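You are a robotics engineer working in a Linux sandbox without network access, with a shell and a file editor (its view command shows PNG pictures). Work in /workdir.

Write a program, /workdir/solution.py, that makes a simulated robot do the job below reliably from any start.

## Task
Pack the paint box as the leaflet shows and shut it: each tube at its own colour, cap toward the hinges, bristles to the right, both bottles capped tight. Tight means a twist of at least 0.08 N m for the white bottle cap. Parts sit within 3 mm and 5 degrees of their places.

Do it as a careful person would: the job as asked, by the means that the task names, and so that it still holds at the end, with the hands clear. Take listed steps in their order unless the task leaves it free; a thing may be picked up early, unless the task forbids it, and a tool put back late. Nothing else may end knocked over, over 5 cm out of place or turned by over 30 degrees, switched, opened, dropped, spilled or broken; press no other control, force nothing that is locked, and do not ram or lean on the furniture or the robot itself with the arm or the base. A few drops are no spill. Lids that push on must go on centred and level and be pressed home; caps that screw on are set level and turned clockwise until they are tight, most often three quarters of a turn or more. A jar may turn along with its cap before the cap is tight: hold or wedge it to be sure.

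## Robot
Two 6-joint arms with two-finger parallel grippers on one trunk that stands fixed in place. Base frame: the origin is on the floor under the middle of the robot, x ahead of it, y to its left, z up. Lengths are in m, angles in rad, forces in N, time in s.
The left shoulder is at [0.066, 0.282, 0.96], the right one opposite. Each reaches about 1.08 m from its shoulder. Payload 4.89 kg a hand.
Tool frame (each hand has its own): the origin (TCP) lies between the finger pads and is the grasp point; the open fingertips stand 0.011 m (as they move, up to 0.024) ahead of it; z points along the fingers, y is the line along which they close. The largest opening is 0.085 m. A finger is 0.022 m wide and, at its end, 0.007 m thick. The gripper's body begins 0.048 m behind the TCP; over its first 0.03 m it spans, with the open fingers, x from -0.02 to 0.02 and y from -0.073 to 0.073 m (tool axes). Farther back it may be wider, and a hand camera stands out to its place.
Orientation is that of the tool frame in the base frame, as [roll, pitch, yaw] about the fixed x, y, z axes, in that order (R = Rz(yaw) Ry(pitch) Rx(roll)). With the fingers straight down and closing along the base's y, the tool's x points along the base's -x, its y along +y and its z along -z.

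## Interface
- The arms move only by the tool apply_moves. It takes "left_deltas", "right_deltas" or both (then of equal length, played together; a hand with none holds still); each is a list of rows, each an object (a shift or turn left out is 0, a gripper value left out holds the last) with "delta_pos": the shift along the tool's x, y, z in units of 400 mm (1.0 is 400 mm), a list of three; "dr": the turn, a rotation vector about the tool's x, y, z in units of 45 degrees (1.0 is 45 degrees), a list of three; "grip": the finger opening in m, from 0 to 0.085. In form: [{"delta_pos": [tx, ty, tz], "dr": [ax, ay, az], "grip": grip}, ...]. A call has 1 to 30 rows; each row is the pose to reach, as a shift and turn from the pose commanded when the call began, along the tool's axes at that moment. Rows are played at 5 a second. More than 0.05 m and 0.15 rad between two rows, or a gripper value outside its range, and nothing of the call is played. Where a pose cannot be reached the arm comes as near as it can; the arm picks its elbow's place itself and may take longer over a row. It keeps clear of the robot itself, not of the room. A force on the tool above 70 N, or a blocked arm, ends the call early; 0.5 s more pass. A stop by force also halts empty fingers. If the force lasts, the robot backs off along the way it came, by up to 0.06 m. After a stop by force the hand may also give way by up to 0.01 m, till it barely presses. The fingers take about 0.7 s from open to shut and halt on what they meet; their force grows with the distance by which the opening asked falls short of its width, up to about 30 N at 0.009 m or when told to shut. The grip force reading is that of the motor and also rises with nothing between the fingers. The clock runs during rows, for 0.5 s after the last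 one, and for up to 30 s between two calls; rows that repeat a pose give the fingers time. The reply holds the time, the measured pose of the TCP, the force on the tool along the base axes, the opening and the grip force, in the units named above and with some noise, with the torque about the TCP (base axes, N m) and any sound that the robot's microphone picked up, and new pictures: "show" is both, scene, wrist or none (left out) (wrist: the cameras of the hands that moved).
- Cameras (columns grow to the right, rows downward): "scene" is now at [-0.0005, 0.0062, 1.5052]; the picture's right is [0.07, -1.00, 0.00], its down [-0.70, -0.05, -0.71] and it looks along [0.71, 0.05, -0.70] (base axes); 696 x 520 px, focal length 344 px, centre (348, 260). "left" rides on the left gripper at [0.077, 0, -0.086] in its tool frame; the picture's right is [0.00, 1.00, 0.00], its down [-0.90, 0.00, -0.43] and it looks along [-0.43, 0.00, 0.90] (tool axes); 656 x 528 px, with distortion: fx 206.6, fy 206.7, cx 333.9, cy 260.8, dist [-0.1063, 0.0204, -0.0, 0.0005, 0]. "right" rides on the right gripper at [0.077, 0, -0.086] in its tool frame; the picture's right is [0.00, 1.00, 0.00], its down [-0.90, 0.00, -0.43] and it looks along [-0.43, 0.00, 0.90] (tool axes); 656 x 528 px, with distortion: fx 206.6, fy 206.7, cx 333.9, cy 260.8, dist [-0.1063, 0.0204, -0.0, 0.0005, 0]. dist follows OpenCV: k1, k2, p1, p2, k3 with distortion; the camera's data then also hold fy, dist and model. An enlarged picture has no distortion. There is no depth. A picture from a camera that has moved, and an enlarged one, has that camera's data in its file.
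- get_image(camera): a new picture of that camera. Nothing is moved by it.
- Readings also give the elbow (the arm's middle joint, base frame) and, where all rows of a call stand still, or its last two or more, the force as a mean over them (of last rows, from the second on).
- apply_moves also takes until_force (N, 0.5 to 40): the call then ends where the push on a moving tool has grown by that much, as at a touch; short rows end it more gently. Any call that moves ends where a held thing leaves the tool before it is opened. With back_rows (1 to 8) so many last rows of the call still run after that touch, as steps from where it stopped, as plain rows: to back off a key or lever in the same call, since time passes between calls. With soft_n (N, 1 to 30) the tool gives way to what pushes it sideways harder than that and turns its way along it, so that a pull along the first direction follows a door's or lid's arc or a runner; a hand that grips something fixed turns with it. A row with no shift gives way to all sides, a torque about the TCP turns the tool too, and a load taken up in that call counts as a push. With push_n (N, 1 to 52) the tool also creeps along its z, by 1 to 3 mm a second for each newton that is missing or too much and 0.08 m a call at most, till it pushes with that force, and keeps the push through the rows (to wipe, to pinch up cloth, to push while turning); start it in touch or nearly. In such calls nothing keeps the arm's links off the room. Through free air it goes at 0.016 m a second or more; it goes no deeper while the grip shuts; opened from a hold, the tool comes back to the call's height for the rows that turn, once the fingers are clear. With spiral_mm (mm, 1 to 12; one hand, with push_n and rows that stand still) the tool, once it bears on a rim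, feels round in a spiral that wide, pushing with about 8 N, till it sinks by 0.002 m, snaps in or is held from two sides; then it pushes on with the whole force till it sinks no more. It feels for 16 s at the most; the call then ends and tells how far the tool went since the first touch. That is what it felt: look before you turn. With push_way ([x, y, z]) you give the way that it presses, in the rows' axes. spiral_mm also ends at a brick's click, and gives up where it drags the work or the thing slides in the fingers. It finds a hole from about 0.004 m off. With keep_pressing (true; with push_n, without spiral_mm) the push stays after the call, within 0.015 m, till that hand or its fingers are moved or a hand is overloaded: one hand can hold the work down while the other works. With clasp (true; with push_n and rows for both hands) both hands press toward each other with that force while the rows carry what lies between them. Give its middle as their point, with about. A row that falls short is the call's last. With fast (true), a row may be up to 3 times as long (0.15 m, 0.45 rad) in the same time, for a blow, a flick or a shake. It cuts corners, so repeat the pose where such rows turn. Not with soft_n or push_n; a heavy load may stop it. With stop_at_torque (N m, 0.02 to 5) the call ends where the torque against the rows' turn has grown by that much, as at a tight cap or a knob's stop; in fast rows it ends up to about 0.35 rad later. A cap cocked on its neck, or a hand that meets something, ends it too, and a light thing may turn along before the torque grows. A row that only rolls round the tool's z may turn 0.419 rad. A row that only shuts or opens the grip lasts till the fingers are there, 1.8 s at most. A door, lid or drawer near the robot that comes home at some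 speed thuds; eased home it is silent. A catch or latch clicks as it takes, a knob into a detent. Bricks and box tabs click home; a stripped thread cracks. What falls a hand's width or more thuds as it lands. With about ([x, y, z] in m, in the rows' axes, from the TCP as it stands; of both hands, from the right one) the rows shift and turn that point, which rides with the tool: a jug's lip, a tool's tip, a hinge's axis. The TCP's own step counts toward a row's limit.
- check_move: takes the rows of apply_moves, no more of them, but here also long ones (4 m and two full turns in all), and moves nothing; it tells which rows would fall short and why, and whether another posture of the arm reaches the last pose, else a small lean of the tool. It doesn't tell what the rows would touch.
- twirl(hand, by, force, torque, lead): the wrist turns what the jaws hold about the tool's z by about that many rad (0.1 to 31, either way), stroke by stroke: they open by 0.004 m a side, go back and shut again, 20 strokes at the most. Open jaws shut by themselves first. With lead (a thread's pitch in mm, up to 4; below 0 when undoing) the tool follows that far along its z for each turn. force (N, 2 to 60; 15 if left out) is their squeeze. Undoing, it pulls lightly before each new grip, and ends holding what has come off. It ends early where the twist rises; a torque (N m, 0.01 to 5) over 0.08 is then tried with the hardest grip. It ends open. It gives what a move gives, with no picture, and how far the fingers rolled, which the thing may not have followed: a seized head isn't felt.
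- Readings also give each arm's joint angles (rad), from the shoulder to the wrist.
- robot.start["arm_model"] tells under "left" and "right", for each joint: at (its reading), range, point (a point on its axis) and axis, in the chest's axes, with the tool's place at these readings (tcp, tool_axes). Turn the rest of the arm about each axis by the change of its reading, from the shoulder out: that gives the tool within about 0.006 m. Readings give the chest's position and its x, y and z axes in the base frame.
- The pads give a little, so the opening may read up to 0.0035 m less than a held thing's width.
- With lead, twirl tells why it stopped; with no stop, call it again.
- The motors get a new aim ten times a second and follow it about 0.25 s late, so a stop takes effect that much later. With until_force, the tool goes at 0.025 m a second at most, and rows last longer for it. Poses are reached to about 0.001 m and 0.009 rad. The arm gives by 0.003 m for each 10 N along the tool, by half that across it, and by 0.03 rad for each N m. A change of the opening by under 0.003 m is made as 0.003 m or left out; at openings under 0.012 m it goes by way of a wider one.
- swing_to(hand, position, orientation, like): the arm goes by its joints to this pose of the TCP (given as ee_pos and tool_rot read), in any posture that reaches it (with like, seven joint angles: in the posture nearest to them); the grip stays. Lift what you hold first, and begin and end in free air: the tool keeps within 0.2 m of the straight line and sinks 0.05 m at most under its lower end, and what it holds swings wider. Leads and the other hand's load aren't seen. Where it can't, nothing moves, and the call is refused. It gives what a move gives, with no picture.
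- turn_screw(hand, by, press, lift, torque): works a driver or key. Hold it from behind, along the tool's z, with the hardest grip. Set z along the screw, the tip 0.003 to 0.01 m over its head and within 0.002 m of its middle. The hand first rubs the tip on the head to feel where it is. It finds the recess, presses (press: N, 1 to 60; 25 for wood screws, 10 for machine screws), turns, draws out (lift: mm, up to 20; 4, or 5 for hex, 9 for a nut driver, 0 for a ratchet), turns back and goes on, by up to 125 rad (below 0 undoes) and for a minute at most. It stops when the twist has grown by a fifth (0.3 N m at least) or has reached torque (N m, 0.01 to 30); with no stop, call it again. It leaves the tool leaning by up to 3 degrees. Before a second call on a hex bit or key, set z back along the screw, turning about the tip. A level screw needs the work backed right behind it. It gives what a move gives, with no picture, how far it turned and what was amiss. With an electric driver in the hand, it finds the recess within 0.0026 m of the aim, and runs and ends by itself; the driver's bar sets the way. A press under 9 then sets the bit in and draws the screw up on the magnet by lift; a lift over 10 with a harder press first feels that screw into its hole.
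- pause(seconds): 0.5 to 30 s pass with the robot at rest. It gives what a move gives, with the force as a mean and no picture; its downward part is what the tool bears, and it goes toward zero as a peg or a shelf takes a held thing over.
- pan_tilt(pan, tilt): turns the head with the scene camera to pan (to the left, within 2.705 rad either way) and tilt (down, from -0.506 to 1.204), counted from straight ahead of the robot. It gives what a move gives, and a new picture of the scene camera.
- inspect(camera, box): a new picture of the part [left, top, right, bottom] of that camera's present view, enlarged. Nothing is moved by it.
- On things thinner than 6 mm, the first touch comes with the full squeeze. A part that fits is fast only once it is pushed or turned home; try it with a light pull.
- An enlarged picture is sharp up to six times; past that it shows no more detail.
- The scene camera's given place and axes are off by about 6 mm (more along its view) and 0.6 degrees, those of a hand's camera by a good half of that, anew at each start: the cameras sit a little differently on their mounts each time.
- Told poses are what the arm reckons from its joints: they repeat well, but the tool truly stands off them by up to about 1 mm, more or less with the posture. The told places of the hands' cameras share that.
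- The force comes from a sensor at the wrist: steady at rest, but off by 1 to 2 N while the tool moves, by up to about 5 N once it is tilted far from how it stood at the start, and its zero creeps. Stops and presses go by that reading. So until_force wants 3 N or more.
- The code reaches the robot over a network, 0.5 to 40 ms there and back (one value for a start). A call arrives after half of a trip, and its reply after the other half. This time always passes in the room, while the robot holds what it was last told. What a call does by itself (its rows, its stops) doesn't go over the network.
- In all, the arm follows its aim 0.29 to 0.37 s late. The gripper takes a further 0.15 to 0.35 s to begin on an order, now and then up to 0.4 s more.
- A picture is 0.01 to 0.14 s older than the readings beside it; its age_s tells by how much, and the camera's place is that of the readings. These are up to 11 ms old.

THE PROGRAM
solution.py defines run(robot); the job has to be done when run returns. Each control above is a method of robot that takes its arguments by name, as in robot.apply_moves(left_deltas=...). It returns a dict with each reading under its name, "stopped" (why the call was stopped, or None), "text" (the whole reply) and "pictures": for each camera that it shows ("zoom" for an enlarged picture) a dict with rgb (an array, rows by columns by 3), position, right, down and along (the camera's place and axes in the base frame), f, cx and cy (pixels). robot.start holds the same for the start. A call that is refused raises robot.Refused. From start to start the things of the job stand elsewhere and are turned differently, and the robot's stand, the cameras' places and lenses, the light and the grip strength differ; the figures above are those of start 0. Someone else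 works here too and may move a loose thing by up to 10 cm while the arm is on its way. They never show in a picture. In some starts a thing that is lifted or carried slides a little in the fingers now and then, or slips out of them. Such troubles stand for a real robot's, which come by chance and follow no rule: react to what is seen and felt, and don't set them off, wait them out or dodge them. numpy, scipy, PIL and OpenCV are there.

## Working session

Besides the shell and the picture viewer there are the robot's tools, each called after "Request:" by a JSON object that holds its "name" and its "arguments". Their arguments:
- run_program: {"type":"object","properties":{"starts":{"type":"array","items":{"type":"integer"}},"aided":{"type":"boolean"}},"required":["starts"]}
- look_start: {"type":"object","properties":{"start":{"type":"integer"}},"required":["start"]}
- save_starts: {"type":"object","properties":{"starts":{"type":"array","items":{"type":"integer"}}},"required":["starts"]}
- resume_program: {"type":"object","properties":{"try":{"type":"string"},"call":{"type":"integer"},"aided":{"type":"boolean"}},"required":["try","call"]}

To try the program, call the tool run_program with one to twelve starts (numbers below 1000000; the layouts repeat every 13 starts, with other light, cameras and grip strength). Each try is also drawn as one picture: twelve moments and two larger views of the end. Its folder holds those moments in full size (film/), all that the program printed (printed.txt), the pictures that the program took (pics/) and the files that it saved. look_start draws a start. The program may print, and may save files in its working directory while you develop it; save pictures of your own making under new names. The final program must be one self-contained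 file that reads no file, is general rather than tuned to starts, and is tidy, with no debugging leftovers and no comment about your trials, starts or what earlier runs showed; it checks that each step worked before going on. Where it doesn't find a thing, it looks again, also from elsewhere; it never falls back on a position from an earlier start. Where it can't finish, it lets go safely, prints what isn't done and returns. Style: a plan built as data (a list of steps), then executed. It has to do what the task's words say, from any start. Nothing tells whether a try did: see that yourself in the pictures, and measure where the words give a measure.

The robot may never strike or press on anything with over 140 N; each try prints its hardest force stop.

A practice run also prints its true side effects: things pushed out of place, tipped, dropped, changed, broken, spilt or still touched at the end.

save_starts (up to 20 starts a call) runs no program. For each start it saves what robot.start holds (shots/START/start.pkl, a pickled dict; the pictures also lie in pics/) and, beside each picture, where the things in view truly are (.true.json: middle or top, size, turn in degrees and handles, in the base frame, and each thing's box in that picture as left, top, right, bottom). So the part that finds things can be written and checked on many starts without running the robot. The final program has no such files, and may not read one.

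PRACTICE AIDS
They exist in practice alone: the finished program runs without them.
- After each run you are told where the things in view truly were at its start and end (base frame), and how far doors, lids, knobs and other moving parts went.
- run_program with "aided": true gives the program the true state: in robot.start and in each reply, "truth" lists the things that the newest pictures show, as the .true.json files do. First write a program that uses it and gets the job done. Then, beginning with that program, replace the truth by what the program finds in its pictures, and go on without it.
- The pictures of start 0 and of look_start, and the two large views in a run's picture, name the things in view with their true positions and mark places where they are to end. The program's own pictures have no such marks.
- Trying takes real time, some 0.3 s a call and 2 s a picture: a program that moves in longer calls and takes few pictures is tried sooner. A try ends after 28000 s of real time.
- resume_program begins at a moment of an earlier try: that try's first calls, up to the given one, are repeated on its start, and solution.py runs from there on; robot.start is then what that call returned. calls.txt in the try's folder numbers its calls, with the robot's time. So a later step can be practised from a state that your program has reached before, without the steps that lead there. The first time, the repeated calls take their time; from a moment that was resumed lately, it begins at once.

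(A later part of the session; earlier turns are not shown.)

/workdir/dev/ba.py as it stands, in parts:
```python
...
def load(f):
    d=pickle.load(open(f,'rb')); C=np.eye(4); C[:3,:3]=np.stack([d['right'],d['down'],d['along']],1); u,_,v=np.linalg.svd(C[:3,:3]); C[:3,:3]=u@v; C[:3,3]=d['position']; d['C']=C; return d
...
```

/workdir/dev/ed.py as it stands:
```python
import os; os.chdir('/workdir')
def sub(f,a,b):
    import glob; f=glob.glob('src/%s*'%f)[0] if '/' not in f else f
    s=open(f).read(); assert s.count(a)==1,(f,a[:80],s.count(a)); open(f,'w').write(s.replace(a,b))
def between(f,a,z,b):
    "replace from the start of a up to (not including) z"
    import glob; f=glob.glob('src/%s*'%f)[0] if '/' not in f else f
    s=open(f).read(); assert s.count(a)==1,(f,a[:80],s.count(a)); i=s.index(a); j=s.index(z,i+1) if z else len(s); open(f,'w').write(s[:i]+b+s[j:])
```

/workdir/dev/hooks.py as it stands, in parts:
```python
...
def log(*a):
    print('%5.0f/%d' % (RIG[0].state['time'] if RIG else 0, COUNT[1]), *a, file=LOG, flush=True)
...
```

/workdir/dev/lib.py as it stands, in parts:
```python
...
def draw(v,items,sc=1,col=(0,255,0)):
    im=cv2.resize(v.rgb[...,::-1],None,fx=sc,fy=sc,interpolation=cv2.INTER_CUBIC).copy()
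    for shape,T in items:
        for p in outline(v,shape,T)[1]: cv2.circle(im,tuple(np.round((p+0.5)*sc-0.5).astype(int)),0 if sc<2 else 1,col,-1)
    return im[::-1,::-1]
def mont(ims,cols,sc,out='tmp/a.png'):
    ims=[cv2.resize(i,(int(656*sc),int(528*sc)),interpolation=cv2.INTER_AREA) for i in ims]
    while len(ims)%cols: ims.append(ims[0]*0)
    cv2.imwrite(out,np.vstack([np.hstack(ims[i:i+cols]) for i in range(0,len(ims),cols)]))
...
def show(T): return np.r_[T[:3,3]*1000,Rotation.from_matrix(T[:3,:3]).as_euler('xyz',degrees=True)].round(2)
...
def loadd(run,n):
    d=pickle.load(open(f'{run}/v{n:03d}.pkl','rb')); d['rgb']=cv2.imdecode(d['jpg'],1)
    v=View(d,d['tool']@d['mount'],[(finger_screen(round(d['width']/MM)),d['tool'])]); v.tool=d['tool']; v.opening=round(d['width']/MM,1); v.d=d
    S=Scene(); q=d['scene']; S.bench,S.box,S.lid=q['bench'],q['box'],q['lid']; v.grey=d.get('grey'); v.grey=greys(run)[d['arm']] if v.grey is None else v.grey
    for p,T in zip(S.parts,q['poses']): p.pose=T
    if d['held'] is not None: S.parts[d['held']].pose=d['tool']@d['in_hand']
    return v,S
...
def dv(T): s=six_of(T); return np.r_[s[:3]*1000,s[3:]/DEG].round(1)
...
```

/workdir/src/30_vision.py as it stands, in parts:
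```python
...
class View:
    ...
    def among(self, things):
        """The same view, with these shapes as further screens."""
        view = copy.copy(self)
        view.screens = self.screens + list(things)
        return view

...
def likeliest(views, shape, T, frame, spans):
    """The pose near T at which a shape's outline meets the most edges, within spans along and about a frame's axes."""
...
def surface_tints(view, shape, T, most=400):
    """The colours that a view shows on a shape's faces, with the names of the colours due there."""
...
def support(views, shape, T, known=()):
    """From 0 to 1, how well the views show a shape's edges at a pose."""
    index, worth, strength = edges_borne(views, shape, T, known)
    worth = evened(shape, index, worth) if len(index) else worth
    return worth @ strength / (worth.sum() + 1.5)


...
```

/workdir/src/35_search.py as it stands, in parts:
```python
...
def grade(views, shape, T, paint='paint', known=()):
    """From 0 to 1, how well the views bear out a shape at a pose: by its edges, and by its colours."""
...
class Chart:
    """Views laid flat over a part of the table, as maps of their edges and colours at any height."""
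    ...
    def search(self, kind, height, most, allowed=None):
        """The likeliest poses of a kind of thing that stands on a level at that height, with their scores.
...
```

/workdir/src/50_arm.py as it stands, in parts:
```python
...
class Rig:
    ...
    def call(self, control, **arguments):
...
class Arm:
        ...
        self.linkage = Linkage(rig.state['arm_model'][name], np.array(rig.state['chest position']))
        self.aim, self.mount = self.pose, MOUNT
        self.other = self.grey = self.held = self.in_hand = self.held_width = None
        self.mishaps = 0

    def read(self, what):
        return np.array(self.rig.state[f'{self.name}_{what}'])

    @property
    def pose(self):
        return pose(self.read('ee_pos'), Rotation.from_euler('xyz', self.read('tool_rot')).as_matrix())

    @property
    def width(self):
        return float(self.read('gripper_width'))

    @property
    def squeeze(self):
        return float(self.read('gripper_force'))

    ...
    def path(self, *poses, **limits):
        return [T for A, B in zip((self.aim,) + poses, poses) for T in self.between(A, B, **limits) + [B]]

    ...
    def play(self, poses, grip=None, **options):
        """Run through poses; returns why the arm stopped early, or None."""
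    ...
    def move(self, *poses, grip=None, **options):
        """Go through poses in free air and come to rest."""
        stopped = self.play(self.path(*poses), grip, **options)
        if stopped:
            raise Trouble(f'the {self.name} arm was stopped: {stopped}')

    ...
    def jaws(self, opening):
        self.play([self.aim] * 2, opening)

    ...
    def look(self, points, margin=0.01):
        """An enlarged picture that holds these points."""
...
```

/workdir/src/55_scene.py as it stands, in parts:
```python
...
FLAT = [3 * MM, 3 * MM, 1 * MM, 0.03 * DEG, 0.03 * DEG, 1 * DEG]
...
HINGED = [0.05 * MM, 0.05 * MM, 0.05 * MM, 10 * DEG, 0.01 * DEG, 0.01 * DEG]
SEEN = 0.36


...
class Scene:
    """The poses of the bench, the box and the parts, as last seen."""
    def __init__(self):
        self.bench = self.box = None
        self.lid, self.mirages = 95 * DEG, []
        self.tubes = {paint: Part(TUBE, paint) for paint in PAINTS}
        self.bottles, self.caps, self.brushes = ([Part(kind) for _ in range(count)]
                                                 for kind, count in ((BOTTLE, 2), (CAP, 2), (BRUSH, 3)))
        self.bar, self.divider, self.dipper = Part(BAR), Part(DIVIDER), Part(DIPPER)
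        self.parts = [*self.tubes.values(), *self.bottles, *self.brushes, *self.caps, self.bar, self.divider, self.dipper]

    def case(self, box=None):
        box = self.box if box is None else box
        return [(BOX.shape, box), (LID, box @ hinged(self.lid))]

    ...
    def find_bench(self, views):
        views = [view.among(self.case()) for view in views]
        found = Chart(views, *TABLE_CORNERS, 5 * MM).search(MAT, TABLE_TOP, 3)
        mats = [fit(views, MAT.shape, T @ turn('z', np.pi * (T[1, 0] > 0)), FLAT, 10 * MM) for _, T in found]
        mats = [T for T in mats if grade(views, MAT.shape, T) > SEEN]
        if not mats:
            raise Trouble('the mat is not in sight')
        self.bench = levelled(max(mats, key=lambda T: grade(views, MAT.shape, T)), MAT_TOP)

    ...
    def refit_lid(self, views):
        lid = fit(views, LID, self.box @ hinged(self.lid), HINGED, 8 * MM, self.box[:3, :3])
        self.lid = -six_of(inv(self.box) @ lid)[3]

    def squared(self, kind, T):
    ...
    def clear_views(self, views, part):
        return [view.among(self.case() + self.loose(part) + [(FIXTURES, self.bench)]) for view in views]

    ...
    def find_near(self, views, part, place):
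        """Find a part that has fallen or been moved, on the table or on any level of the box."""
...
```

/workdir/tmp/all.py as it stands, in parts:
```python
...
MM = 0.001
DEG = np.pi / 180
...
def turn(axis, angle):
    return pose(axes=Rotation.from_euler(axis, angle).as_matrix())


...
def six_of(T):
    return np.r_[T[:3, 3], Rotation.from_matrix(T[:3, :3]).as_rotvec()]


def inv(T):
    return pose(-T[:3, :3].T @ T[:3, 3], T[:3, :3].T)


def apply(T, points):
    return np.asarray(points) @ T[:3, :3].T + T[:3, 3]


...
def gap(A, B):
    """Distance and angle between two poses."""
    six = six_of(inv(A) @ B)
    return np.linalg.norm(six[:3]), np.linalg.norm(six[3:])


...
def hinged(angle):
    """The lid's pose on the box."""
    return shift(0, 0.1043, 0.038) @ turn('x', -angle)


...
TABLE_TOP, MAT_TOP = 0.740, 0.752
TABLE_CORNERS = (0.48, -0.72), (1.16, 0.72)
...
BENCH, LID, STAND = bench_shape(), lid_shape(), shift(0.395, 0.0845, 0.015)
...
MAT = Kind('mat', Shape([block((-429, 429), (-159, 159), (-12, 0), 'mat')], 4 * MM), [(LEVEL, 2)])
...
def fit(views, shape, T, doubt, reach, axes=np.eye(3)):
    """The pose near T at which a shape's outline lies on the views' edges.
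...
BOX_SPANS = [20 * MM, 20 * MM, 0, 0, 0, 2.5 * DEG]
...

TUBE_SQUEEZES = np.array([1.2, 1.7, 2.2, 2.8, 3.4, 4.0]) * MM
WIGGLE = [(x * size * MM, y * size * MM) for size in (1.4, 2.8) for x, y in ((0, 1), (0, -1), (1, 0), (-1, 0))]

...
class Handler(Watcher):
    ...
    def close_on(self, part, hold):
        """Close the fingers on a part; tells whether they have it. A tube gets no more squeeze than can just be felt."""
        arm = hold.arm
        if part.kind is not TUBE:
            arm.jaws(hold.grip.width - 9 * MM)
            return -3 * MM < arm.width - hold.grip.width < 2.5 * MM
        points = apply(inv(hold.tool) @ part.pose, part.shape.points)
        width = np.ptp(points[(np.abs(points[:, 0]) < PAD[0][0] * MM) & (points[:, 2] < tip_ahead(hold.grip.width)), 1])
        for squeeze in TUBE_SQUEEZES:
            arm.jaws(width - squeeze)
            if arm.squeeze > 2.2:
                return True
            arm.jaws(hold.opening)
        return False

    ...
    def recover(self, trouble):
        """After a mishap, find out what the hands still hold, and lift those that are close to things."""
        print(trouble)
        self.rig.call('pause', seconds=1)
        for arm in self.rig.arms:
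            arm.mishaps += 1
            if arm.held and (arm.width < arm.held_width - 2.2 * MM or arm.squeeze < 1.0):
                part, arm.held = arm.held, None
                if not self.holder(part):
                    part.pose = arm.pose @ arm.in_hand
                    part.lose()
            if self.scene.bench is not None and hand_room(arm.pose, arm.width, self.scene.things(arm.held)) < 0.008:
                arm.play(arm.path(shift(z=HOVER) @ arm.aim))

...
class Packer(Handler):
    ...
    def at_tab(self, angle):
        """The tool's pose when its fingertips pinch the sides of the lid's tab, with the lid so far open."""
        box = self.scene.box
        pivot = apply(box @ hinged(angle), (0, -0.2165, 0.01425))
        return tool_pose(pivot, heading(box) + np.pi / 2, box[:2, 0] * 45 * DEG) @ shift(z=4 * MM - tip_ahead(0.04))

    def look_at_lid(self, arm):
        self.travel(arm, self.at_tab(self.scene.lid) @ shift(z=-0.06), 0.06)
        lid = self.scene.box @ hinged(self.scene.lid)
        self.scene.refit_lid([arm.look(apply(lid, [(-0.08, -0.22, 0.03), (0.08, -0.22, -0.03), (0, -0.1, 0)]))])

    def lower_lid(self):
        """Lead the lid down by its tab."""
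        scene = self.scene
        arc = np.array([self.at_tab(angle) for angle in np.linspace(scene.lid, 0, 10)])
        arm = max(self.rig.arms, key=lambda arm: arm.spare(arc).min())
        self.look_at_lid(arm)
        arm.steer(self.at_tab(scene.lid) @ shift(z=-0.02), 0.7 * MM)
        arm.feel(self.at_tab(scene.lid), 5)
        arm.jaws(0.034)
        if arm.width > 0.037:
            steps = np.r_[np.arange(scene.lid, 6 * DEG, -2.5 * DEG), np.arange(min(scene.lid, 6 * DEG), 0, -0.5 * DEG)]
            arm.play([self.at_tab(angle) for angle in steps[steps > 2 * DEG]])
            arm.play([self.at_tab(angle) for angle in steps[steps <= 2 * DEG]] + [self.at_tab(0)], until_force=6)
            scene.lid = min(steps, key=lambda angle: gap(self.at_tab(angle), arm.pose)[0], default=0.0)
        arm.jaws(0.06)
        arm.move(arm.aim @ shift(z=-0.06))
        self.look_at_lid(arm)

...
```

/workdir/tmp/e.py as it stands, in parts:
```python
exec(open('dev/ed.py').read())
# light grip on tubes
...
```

```bash
cd /workdir; python - <<'P'
exec(open('dev/ed.py').read())
sub('72',"TUBE_SQUEEZES = np.array([1.2, 1.7, 2.2, 2.8, 3.4, 4.0]) * MM\n",
"# By how many mm the fingers close under a tube's width, and the force in N that then tells that they have it.\nTUBE_SQUEEZES = ((0.7, 1.6), (0.95, 1.3), (1.2, 1.0), (1.5, 1.0), (1.8, 1.0), (2.2, 1.0))\n")
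sub('72',"""        for squeeze in TUBE_SQUEEZES:
            arm.jaws(width - squeeze)
            if arm.squeeze > 2.2:
                return True
""","""        for squeeze, enough in TUBE_SQUEEZES:
            arm.jaws(width - squeeze * MM)
            if arm.steady_squeeze() > enough:
                return True
""")
sub('72',"""        self.rig.call('pause', seconds=1)
        for arm in self.rig.arms:
            arm.mishaps += 1
            if arm.held and (arm.width < arm.held_width - 2.2 * MM or arm.squeeze < 1.0):""",
"""        self.rig.call('pause', seconds=1)
        for arm in self.rig.arms:
            arm.mishaps += 1
            if arm.held and (arm.width < arm.held_width - 2.2 * MM or arm.steady_squeeze() < 0.7):""")
sub('50',"""    @property
    def squeeze(self):
        return float(self.read('gripper_force'))
""","""    def steady_squeeze(self):
        """The grip's force, as the mean of two readings."""
        first = self.read('gripper_force')
        self.rig.call('pause', seconds=0.5)
        return (first + self.read('gripper_force')) / 2
""")
sub('50','''        """Go through poses in free air and come to rest."""
        stopped = self.play(self.path(*poses), grip, **options)
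        if stopped:
            raise''','''        """Go through poses in free air and come to rest; back away from anything that stops the arm."""
        way = [self.aim] + self.path(*poses)
        stopped = self.play(way[1:], grip, **options)
        if stopped:
            if 'left the tool' not in stopped:
                reached = np.argmin([np.dot(gap(T, self.pose), (1, 0.1)) for T in way])
                self.play(self.path(*way[:reached][:-3:-1]))
            raise''')
sub('55',"""        lid = fit(views, LID, self.box @ hinged(self.lid), HINGED, 8 * MM, self.box[:3, :3])
        self.lid = -six_of(inv(self.box) @ lid)[3]
""","""        \"\"\"Find how far the lid is open: about as far as was thought, or else it has fallen shut or back.\"\"\"
        lids = [fit(views, LID, self.box @ hinged(angle), HINGED, 8 * MM, self.box[:3, :3]) for angle in (self.lid, 0, LID_OPEN)]
        self.lid = -six_of(inv(self.box) @ max(lids, key=lambda T: grade(views, LID, T)))[3]
""")
sub('55',"self.lid, self.mirages = 95 * DEG, []","self.lid, self.mirages = LID_OPEN, []")
sub('55',"SEEN = 0.36\n","SEEN, LID_OPEN = 0.36, 95 * DEG\n")
sub('75',"""        lid = self.scene.box @ hinged(self.scene.lid)
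        self.scene.refit_lid([arm.look(apply(lid, [(-0.08, -0.22, 0.03), (0.08, -0.22, -0.03), (0, -0.1, 0)]))])
""","""        front = [(-0.08, -0.22, 0.03), (0.08, -0.22, -0.03), (0, -0.1, 0)]
        angles = (self.scene.lid, 0) if self.scene.lid < 80 * DEG else (self.scene.lid,)
        self.scene.refit_lid([arm.look(np.vstack([apply(self.scene.box @ hinged(angle), front) for angle in angles]))])
""")
sub('75',"""            arm.play([self.at_tab(angle) for angle in steps[steps > 2 * DEG]])
            arm.play([self.at_tab(angle) for angle in steps[steps <= 2 * DEG]] + [self.at_tab(0)], until_force=6)
""","""            if not arm.play([self.at_tab(angle) for angle in steps[steps > 2 * DEG]]):
                arm.play([self.at_tab(angle) for angle in steps[steps <= 2 * DEG]] + [self.at_tab(0)], until_force=6)
""")
P
grep -n "squeeze" src/*.py dev/hooks.py | cut -c1-140; cat dev/lib.py; grep -n -B12 -A12 "find_near" runs/028_start40/log.txt | cut -c1-170 | head -70
```

```text
src/50_arm.py:46:    def squeeze(self):
src/72_handling.py:35:        """Close the fingers on a part; tells whether they have it. A tube gets no more squeeze than can just be felt.
src/72_handling.py:42:        for squeeze in TUBE_SQUEEZES:
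src/72_handling.py:43:            arm.jaws(width - squeeze)
src/72_handling.py:44:            if arm.squeeze > 2.2:
src/72_handling.py:204:            if arm.held and (arm.width < arm.held_width - 2.2 * MM or arm.squeeze < 1.0):
import pickle,glob,sys,time,os,json
open('/workdir/tmp/all%d.py'%os.getpid(),'w').write(''.join(open(_f).read() for _f in sorted(glob.glob('/workdir/src/*.py')))); os.replace('/workdir/tmp/all%d.py'%os.getpid(),'/workdir/tmp/all.py'); exec(compile(open('/workdir/tmp/all.py').read(),'/workdir/tmp/all.py','exec'))
np.set_printoptions(precision=2,suppress=True,linewidth=200)
def loadv(f,mount=MOUNT):
    d=pickle.load(open(f,'rb')); tool=camera_pose(d)@inv(MOUNT)
    v=View(d,tool@mount,[(finger_screen(round(d.get('width',.085)/MM)),tool)]); v.tool=tool; v.truth=d.get('truth'); v.name=f; v.width=d.get('width',.085); return v
def draw(v,items,sc=1,col=(0,255,0)):
    im=cv2.resize(v.rgb[...,::-1],None,fx=sc,fy=sc,interpolation=cv2.INTER_CUBIC).copy()
    for shape,T in items:
        for p in outline(v,shape,T)[1]: cv2.circle(im,tuple(np.round((p+0.5)*sc-0.5).astype(int)),0 if sc<2 else 1,col,-1)
    return im[::-1,::-1]
def mont(ims,cols,sc,out='tmp/a.png'):
    ims=[cv2.resize(i,(int(656*sc),int(528*sc)),interpolation=cv2.INTER_AREA) for i in ims]
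    while len(ims)%cols: ims.append(ims[0]*0)
    cv2.imwrite(out,np.vstack([np.hstack(ims[i:i+cols]) for i in range(0,len(ims),cols)]))
def truth(s):
    t=[]
    for f in ('scene','left','right'):
        for a in json.load(open(f'/workdir/shots/{s%13}/pics/000_{f}.true.json'))['things']:
            if not any(a['centre']==b['centre'] for b in t): t.append(a)
    return t
def bench_of(t):
    d={a['name'].split()[1]:a for a in t}
    p,q=np.array(d['violet']['centre'][:2]),np.array(d['divider']['centre'][:2])
    R=turn('z',np.arctan2(*(q-p)[::-1])-np.arctan2(159,610)); return pose([*p,0.752])@R@shift(.215,.079)
def show(T): return np.r_[T[:3,3]*1000,Rotation.from_matrix(T[:3,:3]).as_euler('xyz',degrees=True)].round(2)
def last_run(s=None):
    return sorted(glob.glob('/workdir/runs/*_start%s'%('*' if s is None else s)))[-1]
@functools.lru_cache(None)
def greys(run):
    run=[r for r in sorted(glob.glob('/workdir/runs/*_start'+run.split('start')[1])) if os.path.exists(r+'/s00.pkl') and os.path.exists(r+'/v005.pkl')][-1]
    def one(n):
        d=pickle.load(open(f'{run}/v{n:03d}.pkl','rb')); d['rgb']=cv2.imdecode(d['jpg'],1); return View(d,np.eye(4))
    return dict(left=grey_of([one(1),one(2)]),right=grey_of([one(4),one(5)]))
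def loadd(run,n):
    d=pickle.load(open(f'{run}/v{n:03d}.pkl','rb')); d['rgb']=cv2.imdecode(d['jpg'],1)
    v=View(d,d['tool']@d['mount'],[(finger_screen(round(d['width']/MM)),d['tool'])]); v.tool=d['tool']; v.opening=round(d['width']/MM,1); v.d=d
    S=Scene(); q=d['scene']; S.bench,S.box,S.lid=q['bench'],q['box'],q['lid']; v.grey=d.get('grey'); v.grey=greys(run)[d['arm']] if v.grey is None else v.grey
    for p,T in zip(S.parts,q['poses']): p.pose=T
    if d['held'] is not None: S.parts[d['held']].pose=d['tool']@d['in_hand']
    return v,S
def dots(v,shape,T,sc=2,pad=25,gain=1.0):
    i,w=support(v,shape,T); im=cv2.resize(np.uint8(255*(v.rgb[...,::-1]/255)**gain),None,fx=sc,fy=sc,interpolation=cv2.INTER_CUBIC); P=(v.project(apply(T,shape.points[i]))+.5)*sc-.5
    for q,k in zip(P,w): cv2.circle(im,tuple(np.round(q).astype(int)),1,(0,255*k,255*(1-k)),-1)
    a=np.maximum(P.min(0)-pad,0).astype(int); b=(P.max(0)+pad).astype(int); return im[a[1]:b[1],a[0]:b[0]][::-1,::-1]
def row(ims,out='tmp/a.png'):
    H=max(i.shape[0] for i in ims); cv2.imwrite(out,np.hstack([cv2.copyMakeBorder(i,0,H-i.shape[0],0,4,0) for i in ims]))
def dv(T): s=six_of(T); return np.r_[s[:3]*1000,s[3:]/DEG].round(1)
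def camera_pose(picture):
    return pose(picture['position'], Rotation.from_matrix(np.stack([picture['right'], picture['down'], picture['along']], axis=1)).as_matrix())
def dots(v,shape,T,sc=2,pad=25,gain=1.0):
    i,px,_,_,w=match(v,shape,T,.6*MM); P=v.project(apply(T,shape.points[i])); w=w/(1+(np.linalg.norm(P-px,axis=1)/max(.9,.45*MM*v.f/gap(v.camera,T)[0]))**4)
    im=cv2.resize(np.uint8(255*(v.rgb[...,::-1]/255)**gain),None,fx=sc,fy=sc,interpolation=cv2.INTER_CUBIC); P=(P+.5)*sc-.5
    for q,k in zip(P,w): cv2.circle(im,tuple(np.round(q).astype(int)),1,(0,255*k,255*(1-k)),-1)
    a=np.maximum(P.min(0)-pad,0).astype(int); b=(P.max(0)+pad).astype(int); return im[a[1]:b[1],a[0]:b[0]][::-1,::-1]
class Dummy:
    def __init__(s,start): s.start=start
def snap(run,n):
    "an offline Packer from a snapshot"
    R=pickle.load(open(sorted(glob.glob('/workdir/runs/*'+run))[-1]+'/s%02d.pkl'%n,'rb'))
    pk=Packer(Dummy({**R['state'],'pictures':R['lenses']})); S=pk.scene
    S.bench,S.box,S.lid=(R[k] for k in ('bench','box','lid'))
    for p,T in zip(S.parts,R['poses']): p.pose=T
    for a,(aim,mount,held,in_hand,w) in zip(pk.rig.arms,R['arms']): a.aim,a.mount,a.held,a.in_hand,a.held_width=aim,mount,None if held is None else S.parts[held],in_hand,w
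    return pk
70-  166/113   jaws 20.1 -> 21.1 2.2 [0.3 1.2 0.8]
71-  168/114   jaws 33.5 -> 34.1 0.2 [0.3 1.3 0.5]
72-  171/115    > apply_moves stopped in row 2 (left hand): the held thing left the tool; the commanded pose is now the measured one
73-  171/115   jaws 19.6 -> 25.5 2.7 [0.2 1.1 0.5]
74-  172/116 route crimson tube 0s l(0.89,-0.01) y-1 l-0/-15 o3 c1.0
75-  176/118   box v37 True [-0.1  0.4  0.1  0.  -0.  -0.1]
76-  176/119   load v38 [36, 37] [ 12.6   0.1   5.1  -0.  -23.3  -0.1] err [-13.  -35.7  39.2]
77-  176/119 route crimson tube 5s 
78-  194/121   feel -0.2 [ 0.4  0.6 -0.2] [ 0.3 -0.1  0.6]
79-  195/122   jaws 31.5 -> 31.7 0.1 [0.2 0.1 0.8]
80-  196/123 TROUBLE there is no way to move the crimson tube [89, 87] [36, 37]
81-  205/130   box v41 False [0. 0. 0. 0. 0. 0.]
82:  205/130   find_near v41 crimson tube [7, 87, 89, 89] False 
83-  221/139   box v45 True [ 0.6 -0.1  1.3 -0.  -0.   0.1]
84-  221/139   found v45 ('crimson tube', [890.0, 287.0, 758.0]) ('bottle', False) ('brush', False) ('brush', False)
85-  221/139 route crimson tube 0s l(0.91,0.29) y-7 l-7/-14 o12 c0.2 | l(0.89,-0.01) y-1 l-0/-15 o6 c0.9
86-  244/144   settled v47 crimson tube [70, 70, 64] [-0.6  0.4  0.7  0.4  4.8 -0.2]
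87-  244/144     err [1.  1.3 0.1]
88-  248/146   feel -0.1 [ 0.3  0.1 -0.1] [0.3 2.  0.3]
89-  249/147   jaws 20.1 -> 19.6 0.0 [0.3 2.1 0.7]
90-  251/148   jaws 33.5 -> 33.7 0.1 [0.5 2.  0.2]
91-  252/149   jaws 19.6 -> 19.6 0.1 [0.5 2.3 0.5]
92-  254/150   jaws 33.5 -> 33.7 0.1 [0.3 2.  0.5]
93-  255/151   jaws 19.1 -> 19.6 2.0 [0.4 2.2 0.5]
94-  256/152   jaws 33.5 -> 33.2 0.0 [0.4 1.9 0.2]
--
126-  307/193   load v58 [66, 68] [-0.   0.1  0.2  0.1 -0.   0.2] err [ 0.8  0.9 -0.6]
127-  314/198   feel 0.6 [0.5 0.  0.6] [0.7 3.1 2.4]
128-  316/199   jaws 24.5 -> 24.0 0.0 [1.7 3.5 2.1]
129-  317/201   box v59 True [-0.3 -0.2 -0.3  0.  -0.   0.1]
130-  320/205   box v61 True [ 0.2 -0.   0.2 -0.   0.  -0. ]
131-  320/205   settled v61 violet tube [53, 67, 63] [-0.  -0.   0.1 -0.5 -0.8  0. ]
132-  320/205     err [ 0.3 -1.7 -0.3]
133-  320/205 seated violet tube False [63] [2.5 1.1 0.3 0.  0.2 1.2] err [ 0.3 -1.7 -0.3]
134-  320/205 route violet tube 3s 
135-  320/205 TROUBLE there is no way to move the violet tube [67, 63] [67, 63]
136-  330/208   jaws 85.0 -> 85.1 0.0 [0.7 2.2 0.1]
137-  339/214   box v64 True [ 0.2  0.3  0.2 -0.  -0.1 -0.1]
138:  339/214   find_near v64 violet tube [82, 82, 85, 85] False 
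139-  359/224   box v68 True [ 0.2 -0.2  0.5 -0.   0.   0.2]
140-  359/224   found v68 ('violet tube', [708.0, -280.0, 747.0]) ('bottle', False) ('brush', False) ('brush', False)
141-  359/224 route violet tube 0s r(0.71,-0.26) y73 l29/-9 o12 c1.5 | r(0.89,-0.04) y-1 l-1/-30 o3 c1.5
142-  379/228   settled v70 violet tube [5, 6, 6] [ 3.8  0.9 -0.1 -0.   0.3  1.8]
143-  379/228 TROUBLE the violet tube is not where it was [6, 6] [25, 27]
144-  386/231   jaws 85.0 -> 85.1 0.2 [ 0.4  0.1 -0.1]
145-  398/240   box v74 True [ 0.2 -0.5  0.3  0.   0.   0.1]
146-  398/240   found v74 ('violet tube', [755.0, -229.0, 759.0]) ('bottle', [920.0, -323.0, 767.0]) ('brush', [784.0, -321.0, 742.0]) ('brush', [689.0, -311.0, 748.0])
147-  398/240 route violet tube 0s r(0.73,-0.23) y6 l-2/20 o12 c0.3 | r(0.89,-0.04) y179 l-0/-20 o3 c1.8
148-  415/244   settled v76 violet tube [5, 5, 5] [-5.   1.6 -4.3 -2.1  5.4 -3.7]
149-  415/244 TROUBLE the violet tube is not where it was [5, 5] [34, 34]
150-  421/247   jaws 85.0 -> 84.7 0.1 [ 1.1  0.3 -1.3]  File "<stdin>", line 25
    """The grip's force, as the mean of two readings."""
               ^
SyntaxError: unterminated string literal (detected at line 25)
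```

```bash
cd /workdir; python - <<'P'
exec(open('dev/ed.py').read())
sub('72',"TUBE_SQUEEZES = np.array([1.2, 1.7, 2.2, 2.8, 3.4, 4.0]) * MM\n",
"# By how many mm the fingers close under a tube's width, and the force in N that then tells that they have it.\nTUBE_SQUEEZES = ((0.7, 1.6), (0.95, 1.3), (1.2, 1.0), (1.5, 1.0), (1.8, 1.0), (2.2, 1.0))\n")
sub('72','''        for squeeze in TUBE_SQUEEZES:
            arm.jaws(width - squeeze)
            if arm.squeeze > 2.2:
''','''        for squeeze, enough in TUBE_SQUEEZES:
            arm.jaws(width - squeeze * MM)
            if arm.squeeze() > enough:
''')
sub('72',"or arm.squeeze < 1.0):","or arm.squeeze() < 0.7):")
sub('50','''    @property
    def squeeze(self):
        return float(self.read('gripper_force'))
''','''    def squeeze(self):
        """The grip's force, as the mean of two readings."""
        first = self.read('gripper_force')
        self.rig.call('pause', seconds=0.5)
        return (first + self.read('gripper_force')) / 2
''')
sub('50','''        """Go through poses in free air and come to rest."""
        stopped = self.play(self.path(*poses), grip, **options)
        if stopped:
            raise''','''        """Go through poses in free air and come to rest; back away from anything that stops the arm."""
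        way = [self.aim] + self.path(*poses)
        stopped = self.play(way[1:], grip, **options)
        if stopped:
            if 'left the tool' not in stopped:
                reached = np.argmin([np.dot(gap(T, self.pose), (1, 0.1)) for T in way])
                self.play(self.path(*way[:reached][:-3:-1]))
            raise''')
sub('55','''        lid = fit(views, LID, self.box @ hinged(self.lid), HINGED, 8 * MM, self.box[:3, :3])
        self.lid = -six_of(inv(self.box) @ lid)[3]
''','''        """Find how far the lid is open: about as far as was thought, or else it has fallen shut or back."""
        lids = [fit(views, LID, self.box @ hinged(angle), HINGED, 8 * MM, self.box[:3, :3]) for angle in (self.lid, 0, LID_OPEN)]
        self.lid = -six_of(inv(self.box) @ max(lids, key=lambda T: grade(views, LID, T)))[3]
''')
sub('55',"self.lid, self.mirages = 95 * DEG, []","self.lid, self.mirages = LID_OPEN, []")
sub('55',"SEEN = 0.36\n","SEEN, LID_OPEN = 0.36, 95 * DEG\n")
sub('75','''        lid = self.scene.box @ hinged(self.scene.lid)
        self.scene.refit_lid([arm.look(apply(lid, [(-0.08, -0.22, 0.03), (0.08, -0.22, -0.03), (0, -0.1, 0)]))])
''','''        front = [(-0.08, -0.22, 0.03), (0.08, -0.22, -0.03), (0, -0.1, 0)]
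        angles = (self.scene.lid, 0) if self.scene.lid < 80 * DEG else (self.scene.lid,)
        self.scene.refit_lid([arm.look(np.vstack([apply(self.scene.box @ hinged(angle), front) for angle in angles]))])
''')
sub('75','''            arm.play([self.at_tab(angle) for angle in steps[steps > 2 * DEG]])
            arm.play([self.at_tab(angle) for angle in steps[steps <= 2 * DEG]] + [self.at_tab(0)], until_force=6)
''','''            if not arm.play([self.at_tab(angle) for angle in steps[steps > 2 * DEG]]):
                arm.play([self.at_tab(angle) for angle in steps[steps <= 2 * DEG]] + [self.at_tab(0)], until_force=6)
''')
P
cat > dev/t50.py <<'P'
exec(open('/workdir/dev/lib.py').read())
run='runs/028_start40'
vs=[loadd(run,n) for n in (62,63,64)]; S=vs[-1][1]; views=[v for v,_ in vs]
part=S.tubes['violet']; T0=loadd(run,61)[1].tubes['violet'].pose
print(show(T0), S.grade(S.clear_views(views,part),part,T0))
old=Scene.borne_out
def bo(self,views,part,found,doubt):
    print([(round(float(s),2),dv(inv(T0)@T).tolist()) for s,T in found if gap(T,T0)[0]<.02])
    r=old(self,views,part,found,doubt); print([(round(m,2),show(T)[:3]) for m,T in r[:4]]); return r
Scene.borne_out=bo
S.find_near(views,part,T0[:3,3]); print(part.pose is not None and dv(inv(T0)@part.pose))
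mont([draw(v,[(part.shape,T0)]) for v in views],3,.7)
P
python dev/t50.py; cat /tmp/bash_jobs.1000/7eab89eec587/stdout
```

```text
[868.45 -45.49 763.45   8.43   0.74 -90.08] 0.5068525941541507
[(0.25, [0.3, -0.1, 1.2, -0.5, -0.6, 1.1]), (0.24, [-1.7, 1.0, -5.0, -0.5, -1.1, -2.6]), (0.2, [-7.5, 1.2, -17.3, -0.5, -0.6, 1.1]), (0.2, [2.2, -1.2, 7.5, -0.5, -1.1, -2.6])]
[(np.float64(0.57), array([868.49, -46.18, 763.94])), (np.float64(0.09), array([865.35,  92.99, 781.28])), (np.float64(0.07), array([865.33,  24.41, 777.81])), (np.float64(0.06), array([865.85,  55.69, 775.35]))]
[ 0.7  0.1  0.5 -0.5 -0.8 -0.7]
src/25_shapes.py:135:MAT = Kind('mat', Shape([block((-429, 429), (-159, 159), (-12, 0), 'mat')], 4 * MM), [(LEVEL, 2)])
src/35_search.py:8:TINTS = {**PAINTS, 'mat': (-0.1, 0, 0), 'label': (0.1, 0.06, 0.07), 'black': (-1.0, 0.04, 0.01),
028_start40 mat 0.39 [136.9   0.2  -0.1] ['umber tube [ -7. -13.  13.]', 'brush [40. -1. -1.]', 'keeper bar [-0.  2. -9.]', 'divider [-2.  1. -5.]']
028_start29 mat 0.67 [0.1 0.1 0. ] ['brush [40.  2. -1.]', 'keeper bar [-0.  0. -5.]']
028_start41 mat 0.62 [-1.1 -0.1  0. ] ['brush [40.  1. -1.]']
028_start43 mat 0.59 [-0.2  0.  -0. ] ['brush [41. -0.  1.]', 'keeper bar [ -0.  -6. -10.]']
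022_start38 mat 0.55 [ 0.  -0.3 -0. ] ['brush [41.  1. -1.]', 'keeper bar [ 0. 12.  3.]']
022_start37 mat 0.61 [ 0. -0. -0.] ['brush [39.  0.  1.]']
```

```bash
cd /workdir; cat dev/surv.py; cat > dev/t51.py <<'P'
exec(open('/workdir/dev/lib.py').read())
for run in sys.argv[1:]:
    run='runs/'+run
    vs=[loadd(run,n) for n in (1,2,4,5)]; views=[v for v,_ in vs]; v6,S=loadd(run,7)
    R=pickle.load(open(run+'/s01.pkl','rb')); S.box,S.lid=R['box'],R['lid']
    for v in views: v.camera=v.tool@R['arms'][v.d['arm']=='right'][1]
    vv=[view.among(S.case()) for view in views]
    found = Chart(vv, *TABLE_CORNERS, 5 * MM).search(MAT, TABLE_TOP, 3)
    for s,T in found:
        T=fit(vv, MAT.shape, T @ turn('z', np.pi * (T[1, 0] > 0)), FLAT, 10 * MM)
        print(run, round(float(s),2), show(T)[[0,1,2,5]], round(support(vv,MAT.shape,T),2), round(grade(vv,MAT.shape,T),2), [np.median(surface_tints(v,MAT.shape,T)[0],axis=0) for v in vv][::2])
        if s==found[0][0]: mont([draw(v,[(MAT.shape,T)]) for v in vv],2,.9)
P
python dev/t51.py 028_start43 028_start40
```

```text
# offline survey of saved runs against truth
exec(open('dev/lib.py').read())
def resurvey(run):
    pk=snap(run,1); V=[]; tr=[]; ns=[1,2,4,5]
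    if 'found v10' in open(f'runs/{run}/log.txt').read()[:600]: ns+=[7,8,9,10]
    for n in ns:
        v,_=loadd('runs/'+run,n); a=pk.rig.left if v.d['arm']=='left' else pk.rig.right; v.camera=v.tool@a.mount; v.screens.append((hand_shape(round(v.d['other'][1]/MM)),v.d['other'][0])); V.append(v); tr+=v.d['truth']
    return pk,V,tr
if __name__=='__main__':
  for run in sys.argv[1:]:
    pk,V,tr=resurvey(run); S=Scene(); S.find_box(V[:4]); S.find_bench(V[:4]); S.refit_box(V[:4]); S.refit_lid(V[:4]); S.find_parts(V)
    out=[]
    for p in S.parts:
        c=[np.array(a['centre']) for a in tr if a['name'].split()[-1]==p.name.split()[-1] and (p.paint=='paint' or p.paint in a['name'])]
        if p.pose is None: out.append(p.name+' missing')
        elif c:
            e=min((p.pose[:3,3]-q for q in c),key=np.linalg.norm)*1000
            if np.linalg.norm(e)>4.5: out.append('%s %s'%(p.name,e.round()))
    print(run,'mat %.2f'%grade([v.among(S.case()) for v in V[:4]],MAT.shape,S.bench),dv(inv(pk.scene.bench)@S.bench)[[0,1,5]],out,flush=True)
runs/028_start43 0.3 [824.31 118.4  752.46 -91.94] 0.59 0.59 [array([-0.14,  0.01,  0.01], dtype=float32), array([-0.14,  0.  ,  0.  ], dtype=float32)]
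runs/028_start43 0.25 [829.91 286.47 752.48 -91.91] 0.37 0.37 [array([-0.13,  0.02,  0.03], dtype=float32), array([-0.09, -0.  , -0.01], dtype=float32)]
runs/028_start43 0.24 [825.74 161.16 752.2  -91.94] 0.39 0.39 [array([-0.14,  0.01,  0.01], dtype=float32), array([-0.13,  0.  , -0.  ], dtype=float32)]
runs/028_start40 0.3 [811.93  11.85 752.4  -92.4 ] 0.37 0.37 [array([-0.09,  0.  ,  0.  ], dtype=float32), array([-0.17,  0.01,  0.01], dtype=float32)]
runs/028_start40 0.24 [821.51 185.97 751.7  -91.42] 0.35 0.34 [array([-0.14,  0.04,  0.02], dtype=float32), array([-0.18,  0.01,  0.  ], dtype=float32)]
runs/028_start40 0.21 [817.93  48.15 751.8  -91.44] 0.39 0.39 [array([-0.1 ,  0.01,  0.  ], dtype=float32), array([-0.18,  0.01,  0.  ], dtype=float32)]
```

View /workdir/tmp/a.png

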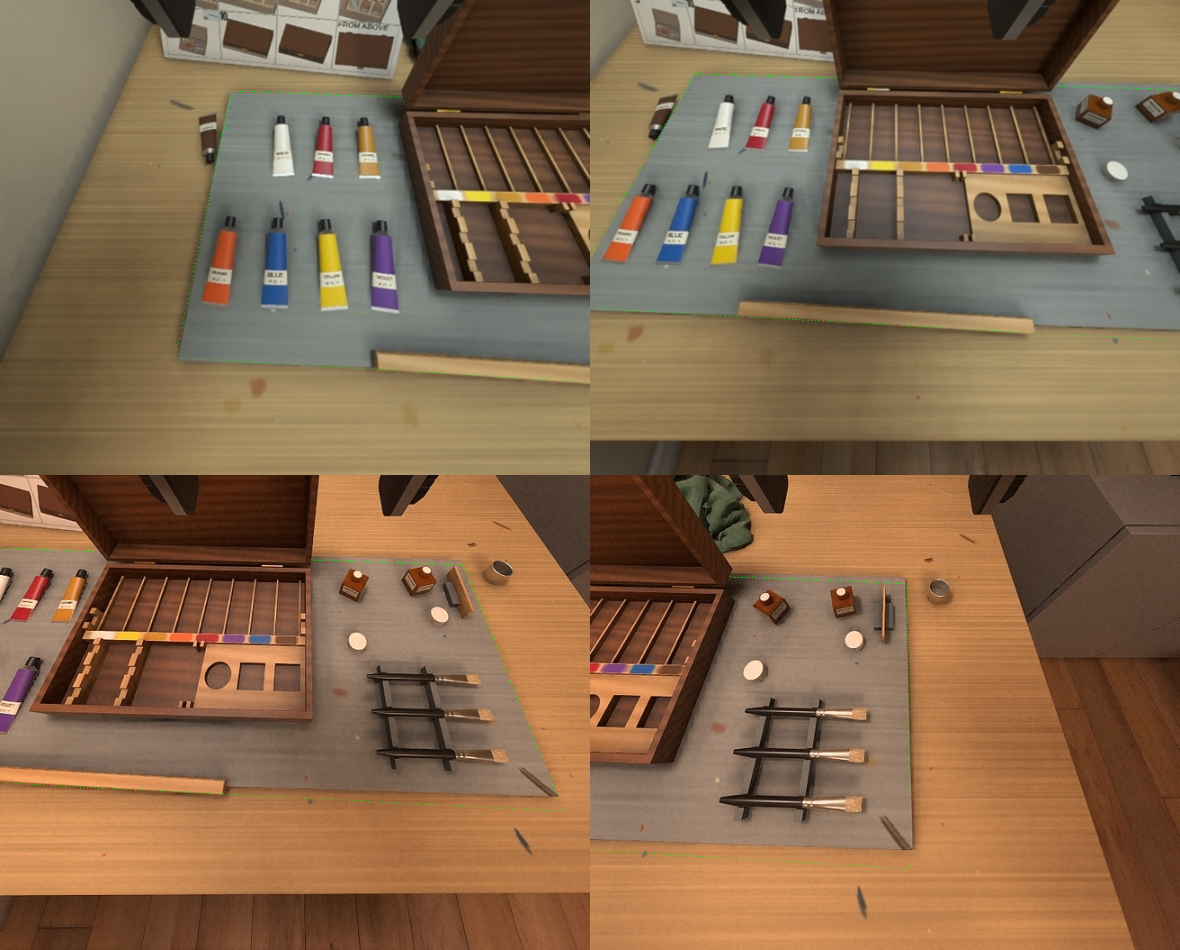

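```bash
cd /workdir; cat /tmp/bash_jobs.1000/7eab89eec587/stdout | tail -8; cat > dev/t51.py <<'P'
exec(open('/workdir/dev/lib.py').read())
for run in sys.argv[1:]:
    run='runs/'+run
    vs=[loadd(run,n) for n in (1,2,4,5)]; views=[v for v,_ in vs]; v6,S=loadd(run,7)
    R=pickle.load(open(run+'/s01.pkl','rb')); S.box,S.lid=R['box'],R['lid']
    for v in views: v.camera=v.tool@R['arms'][v.d['arm']=='right'][1]
    vv=[view.among(S.case()) for view in views]
    found = Chart(vv, *TABLE_CORNERS, 5 * MM).search(MAT, TABLE_TOP, 3); out=[]
    for s,T in found:
        T=T @ turn('z', np.pi * (T[1, 0] > 0))
        T=fit(vv, MAT.shape, likeliest(vv,MAT.shape,T,T,BOX_SPANS), FLAT, 3 * MM)
        out.append('%.2f %s %.2f'%(s, dv(inv(R['bench'])@T)[[0,1,5]], grade(vv,MAT.shape,T)))
    print(run,*out,sep=' | ',flush=True)
P
(python dev/t51.py 028_start40 028_start43 028_start41 028_start29 022_start38 022_start37 022_start26 018_start8 019_start12 & python dev/t51.py 021_start25 021_start24 021_start21 021_start16 018_start7 017_start5 017_start6 017_start0 018_start1; wait) 2>&1
```

```text
src/25_shapes.py:135:MAT = Kind('mat', Shape([block((-429, 429), (-159, 159), (-12, 0), 'mat')], 4 * MM), [(LEVEL, 2)])
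src/35_search.py:8:TINTS = {**PAINTS, 'mat': (-0.1, 0, 0), 'label': (0.1, 0.06, 0.07), 'black': (-1.0, 0.04, 0.01),
028_start40 mat 0.39 [136.9   0.2  -0.1] ['umber tube [ -7. -13.  13.]', 'brush [40. -1. -1.]', 'keeper bar [-0.  2. -9.]', 'divider [-2.  1. -5.]']
028_start29 mat 0.67 [0.1 0.1 0. ] ['brush [40.  2. -1.]', 'keeper bar [-0.  0. -5.]']
028_start41 mat 0.62 [-1.1 -0.1  0. ] ['brush [40.  1. -1.]']
028_start43 mat 0.59 [-0.2  0.  -0. ] ['brush [41. -0.  1.]', 'keeper bar [ -0.  -6. -10.]']
022_start38 mat 0.55 [ 0.  -0.3 -0. ] ['brush [41.  1. -1.]', 'keeper bar [ 0. 12.  3.]']
022_start37 mat 0.61 [ 0. -0. -0.] ['brush [39.  0.  1.]']
runs/021_start25 | 0.31 [ 0.  -0.1 -0. ] 0.74 | 0.22 [79.6 -0.1 -0. ] 0.41 | 0.22 [-117.2   -0.1    0. ] 0.41
runs/028_start40 | 0.30 [173.3   0.2  -0.1] 0.67 | 0.24 [-5.   0.5 -0.1] 0.36 | 0.21 [141.1   0.3  -0.1] 0.40
runs/021_start24 | 0.29 [ 0.1 -0.2 -0. ] 0.59 | 0.22 [80.6 -0.2 -0. ] 0.29 | 0.21 [-110.8   -0.2   -0. ] 0.28
runs/028_start43 | 0.30 [-0.2  0.   0. ] 0.59 | 0.25 [-175.8   -0.     0. ] 0.39 | 0.24 [-42.9  -0.   -0. ] 0.39
runs/028_start41 | 0.28 [-1.2 -0.1  0. ] 0.71 | 0.24 [-38.1  -0.   -0. ] 0.50 | 0.22 [-111.6   -0.    -0. ] 0.44
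runs/021_start21 | 0.30 [-0.4 -0.  -0. ] 0.66 | 0.23 [-44.  -0.  -0.] 0.47 | 0.23 [78.2 -0.1 -0. ] 0.41
runs/028_start29 | 0.28 [0.1 0.1 0. ] 0.73 | 0.23 [-108.1    0.2    0. ] 0.46 | 0.22 [-48.5   0.2   0. ] 0.47
runs/021_start16 | 0.28 [ 1.5  0.  -0. ] 0.61 | 0.23 [-48.   0.  -0.] 0.44 | 0.23 [-108.2    0.    -0. ] 0.42
runs/018_start7 | 0.27 [-0.  0.  0.] 0.75 | 0.26 [-166.    0.    0.] 0.49 | 0.22 [-118.3    0.     0. ] 0.49
runs/022_start38 | 0.31 [ 0.  -0.3 -0. ] 0.57 | 0.21 [-172.7   -1.3    0. ] 0.29 | 0.21 [-33.1  -0.1  -0.1] 0.31
runs/017_start5 | 0.27 [ 0.1 -0.  -0. ] 0.56 | 0.21 [-34.8  -0.   -0. ] 0.42 | 0.21 [78.6 -0.   0. ] 0.39
runs/022_start37 | 0.30 [ 0.1 -0.  -0. ] 0.62 | 0.22 [79.9 -0.3 -0.1] 0.31 | 0.21 [-110.8   -0.1   -0.1] 0.30
runs/022_start26 | 0.31 [0.  0.1 0. ] 0.71 | 0.25 [-45.5   0.1   0. ] 0.45 | 0.23 [78.7  0.1 -0. ] 0.46
runs/017_start6 | 0.30 [ 0.  0. -0.] 0.62 | 0.22 [-49.6   0.1  -0. ] 0.38 | 0.21 [-106.8    0.1   -0. ] 0.38
runs/018_start8 | 0.29 [-0.6 -0.  -0. ] 0.58 | 0.22 [78.3 -0.  -0. ] 0.41 | 0.20 [-170.3   -0.1    0. ] 0.38
runs/017_start0 | 0.30 [-0. -0.  0.] 0.65 | 0.24 [-44.7  -0.    0. ] 0.41 | 0.22 [78.4 -0.   0. ] 0.42
runs/019_start12 | 0.31 [ 0.1 -0.2 -0. ] 0.61 | 0.23 [-118.1   -0.1   -0.1] 0.35 | 0.22 [-174.1   -0.    -0.1] 0.36
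runs/018_start1 | 0.29 [-0.7  5.4  1. ] 0.66 | 0.23 [-178.8    2.3    0.9] 0.35 | 0.21 [-110.7    3.5    1. ] 0.35
```

```bash
cd /workdir; python - <<'P'
exec(open('dev/ed.py').read())
sub('55','''        mats = [fit(views, MAT.shape, T @ turn('z', np.pi * (T[1, 0] > 0)), FLAT, 10 * MM) for _, T in found]
''','''        mats = [T @ turn('z', np.pi * (T[1, 0] > 0)) for _, T in found]
        mats = [fit(views, MAT.shape, likeliest(views, MAT.shape, T, T, BOX_SPANS), FLAT, 3 * MM) for T in mats]
''')
P
tail -8 /tmp/bash_jobs.1000/7eab89eec587/stdout; grep "seated" runs/01[7-9]*/log.txt runs/02[0-8]*/log.txt | grep False | cut -c1-170; python - <<'P'
import re,glob,numpy as np,collections
D=collections.defaultdict(list)
for f in glob.glob('/workdir/runs/02[1-8]*/log.txt')+glob.glob('/workdir/runs/01[7-9]*/log.txt'):
    last=None
    for l in open(f):
        m=re.search(r'seated (.*?) True \[\d*\] \[(.*?)\]',l)
        if m and m.group(2)!=last:
            last=m.group(2); D[m.group(1).split()[-1]].append([float(x) for x in last.split()])
np.set_printoptions(precision=1,suppress=True)
for k,v in D.items(): v=np.array(v); print(k,len(v),'mean',v.mean(0),'sd',v.std(0),'max',np.abs(v).max(0))
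P
```

```text
022_start37 mat 0.61 [ 0. -0. -0.] ['brush [39.  0.  1.]']
022_start26 mat 0.71 [0.  0.1 0. ] ['brush [41. -3. -2.]']
021_start25 mat 0.73 [ 0.  -0.1 -0. ] ['brush [40.  1.  0.]', 'keeper bar [ 2.  5. -0.]']
021_start24 mat 0.60 [ 0.1 -0.2 -0. ] ['brush [39.  1.  2.]']
021_start21 mat 0.64 [-0.1 -0.  -0. ] ['brush [40. -1. -0.]']
021_start16 mat 0.55 [ 1.5  0.  -0. ] ['brush [40.  3.  1.]']
018_start7 mat 0.73 [-0.  0.  0.] ['brush [41.  0. -1.]']
017_start5 mat 0.51 [-0.  0.  0.] ['brush [40.  1. -1.]', 'divider [ 2.  2. -6.]']
runs/017_start6/log.txt:  704/429 seated dipper False [25] [-171.6  100.3   -6.2    0.    87.4   -1.9] err [242.9 338.9  12.1]
runs/021_start21/log.txt: 1015/605 seated cap False [3] [ -2.9  81.7 -50.5   1.8  -2.   -8.2] 
runs/021_start21/log.txt: 1135/652 seated cap False [57] [ -0.3   0.   -0.3 179.5   0.2  -8. ] 
runs/021_start21/log.txt: 1135/652 seated cap False [57] [ -0.3   0.   -2.8 179.5   0.2  -8. ] 
runs/021_start21/log.txt: 1135/652 seated cap False [57] [ -0.3   0.   -0.3 179.5   0.2  -8. ] 
runs/021_start21/log.txt: 1135/652 seated cap False [57] [ -0.3   0.   -5.3 179.5   0.2  -8. ] 
runs/021_start21/log.txt: 1145/656 seated cap False [72] [ -0.6  -0.1  -5.2   0.   -0.  -68.1] 
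runs/022_start26/log.txt:  378/280 seated dipper False [69] [  0.2  -0.9   2.3 180.   -0.   -0. ] err [ 0.  -0.3  1.5]
runs/022_start26/log.txt: 1013/592 seated brush False [7] [ 1.5 25.3  1.  -0.   0.  -0.2] err [ 90.9 133.2  26.8]
runs/022_start37/log.txt:  341/223 seated crimson tube False [83] [ 0.   0.8 -0.8  0.4  4.6  0.7] err [ 1.1  0.  -1.5]
runs/022_start37/log.txt:  496/343 seated keeper bar False [54] [ 0.6  0.  -2.4 -0.   0.  -0. ] err [-0.  -0.3 -3.3]
runs/028_start29/log.txt:  370/256 seated divider False [62] [ 0.   3.7  0.4  0.  -0.  -0.1] err [ 3.9  0.2 -1.5]
runs/028_start40/log.txt:  320/205 seated violet tube False [63] [2.5 1.1 0.3 0.  0.2 1.2] err [ 0.3 -1.7 -0.3]
runs/028_start41/log.txt:  354/252 seated divider False [63] [-0.   4.   0.4  0.  -0.  -0.3] err [ 4.6 -0.1 -1.6]
runs/028_start43/log.txt:  124/70 seated white tube False [57] [3.1 0.2 0.2 0.  0.5 3.5] err [ 0.7 -1.1  0.9]
tube 136 mean [ 0.2  0.3 -0.2  0.2  0.2  0.3] sd [0.8 0.5 0.6 0.4 0.4 0.6] max [2.3 2.  2.2 1.5 3.7 2.1]
bar 13 mean [ 0.1 -0.4 -0.8  0.  -0.5  0.2] sd [0.7 0.2 1.  0.1 1.4 0.3] max [1.6 0.9 2.2 0.3 3.4 0.5]
divider 13 mean [-0.1  0.   0.3  0.  -0.  -0.1] sd [0.1 0.4 0.2 0.2 0.1 0.3] max [0.3 0.7 0.5 0.5 0.2 0.6]
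dipper 9 mean [ 0.2 -0.3  1.1 -0.2  0.1 15.2] sd [ 0.7  0.4  0.7  0.2  0.5 47.8] max [  1.2   1.    2.1   0.5   0.8 150. ]
bottle 17 mean [-0.1 -0.1  0.3  0.  -0.   5.4] sd [ 0.4  0.3  0.2  0.1  0.1 21.1] max [ 0.9  0.5  0.7  0.2  0.4 89.9]
cap 33 mean [-0.1 -0.4  1.   1.2 -0.1 -0.6] sd [0.3 0.4 0.6 0.7 0.7 1.9] max [0.7 1.8 2.  2.2 1.8 7.9]
brush 23 mean [ 0.   0.  -0.6  0.  -0.2  0.1] sd [0.7 0.6 0.8 0.2 0.4 0.4] max [1.9 1.4 1.7 0.6 1.4 0.8]
```

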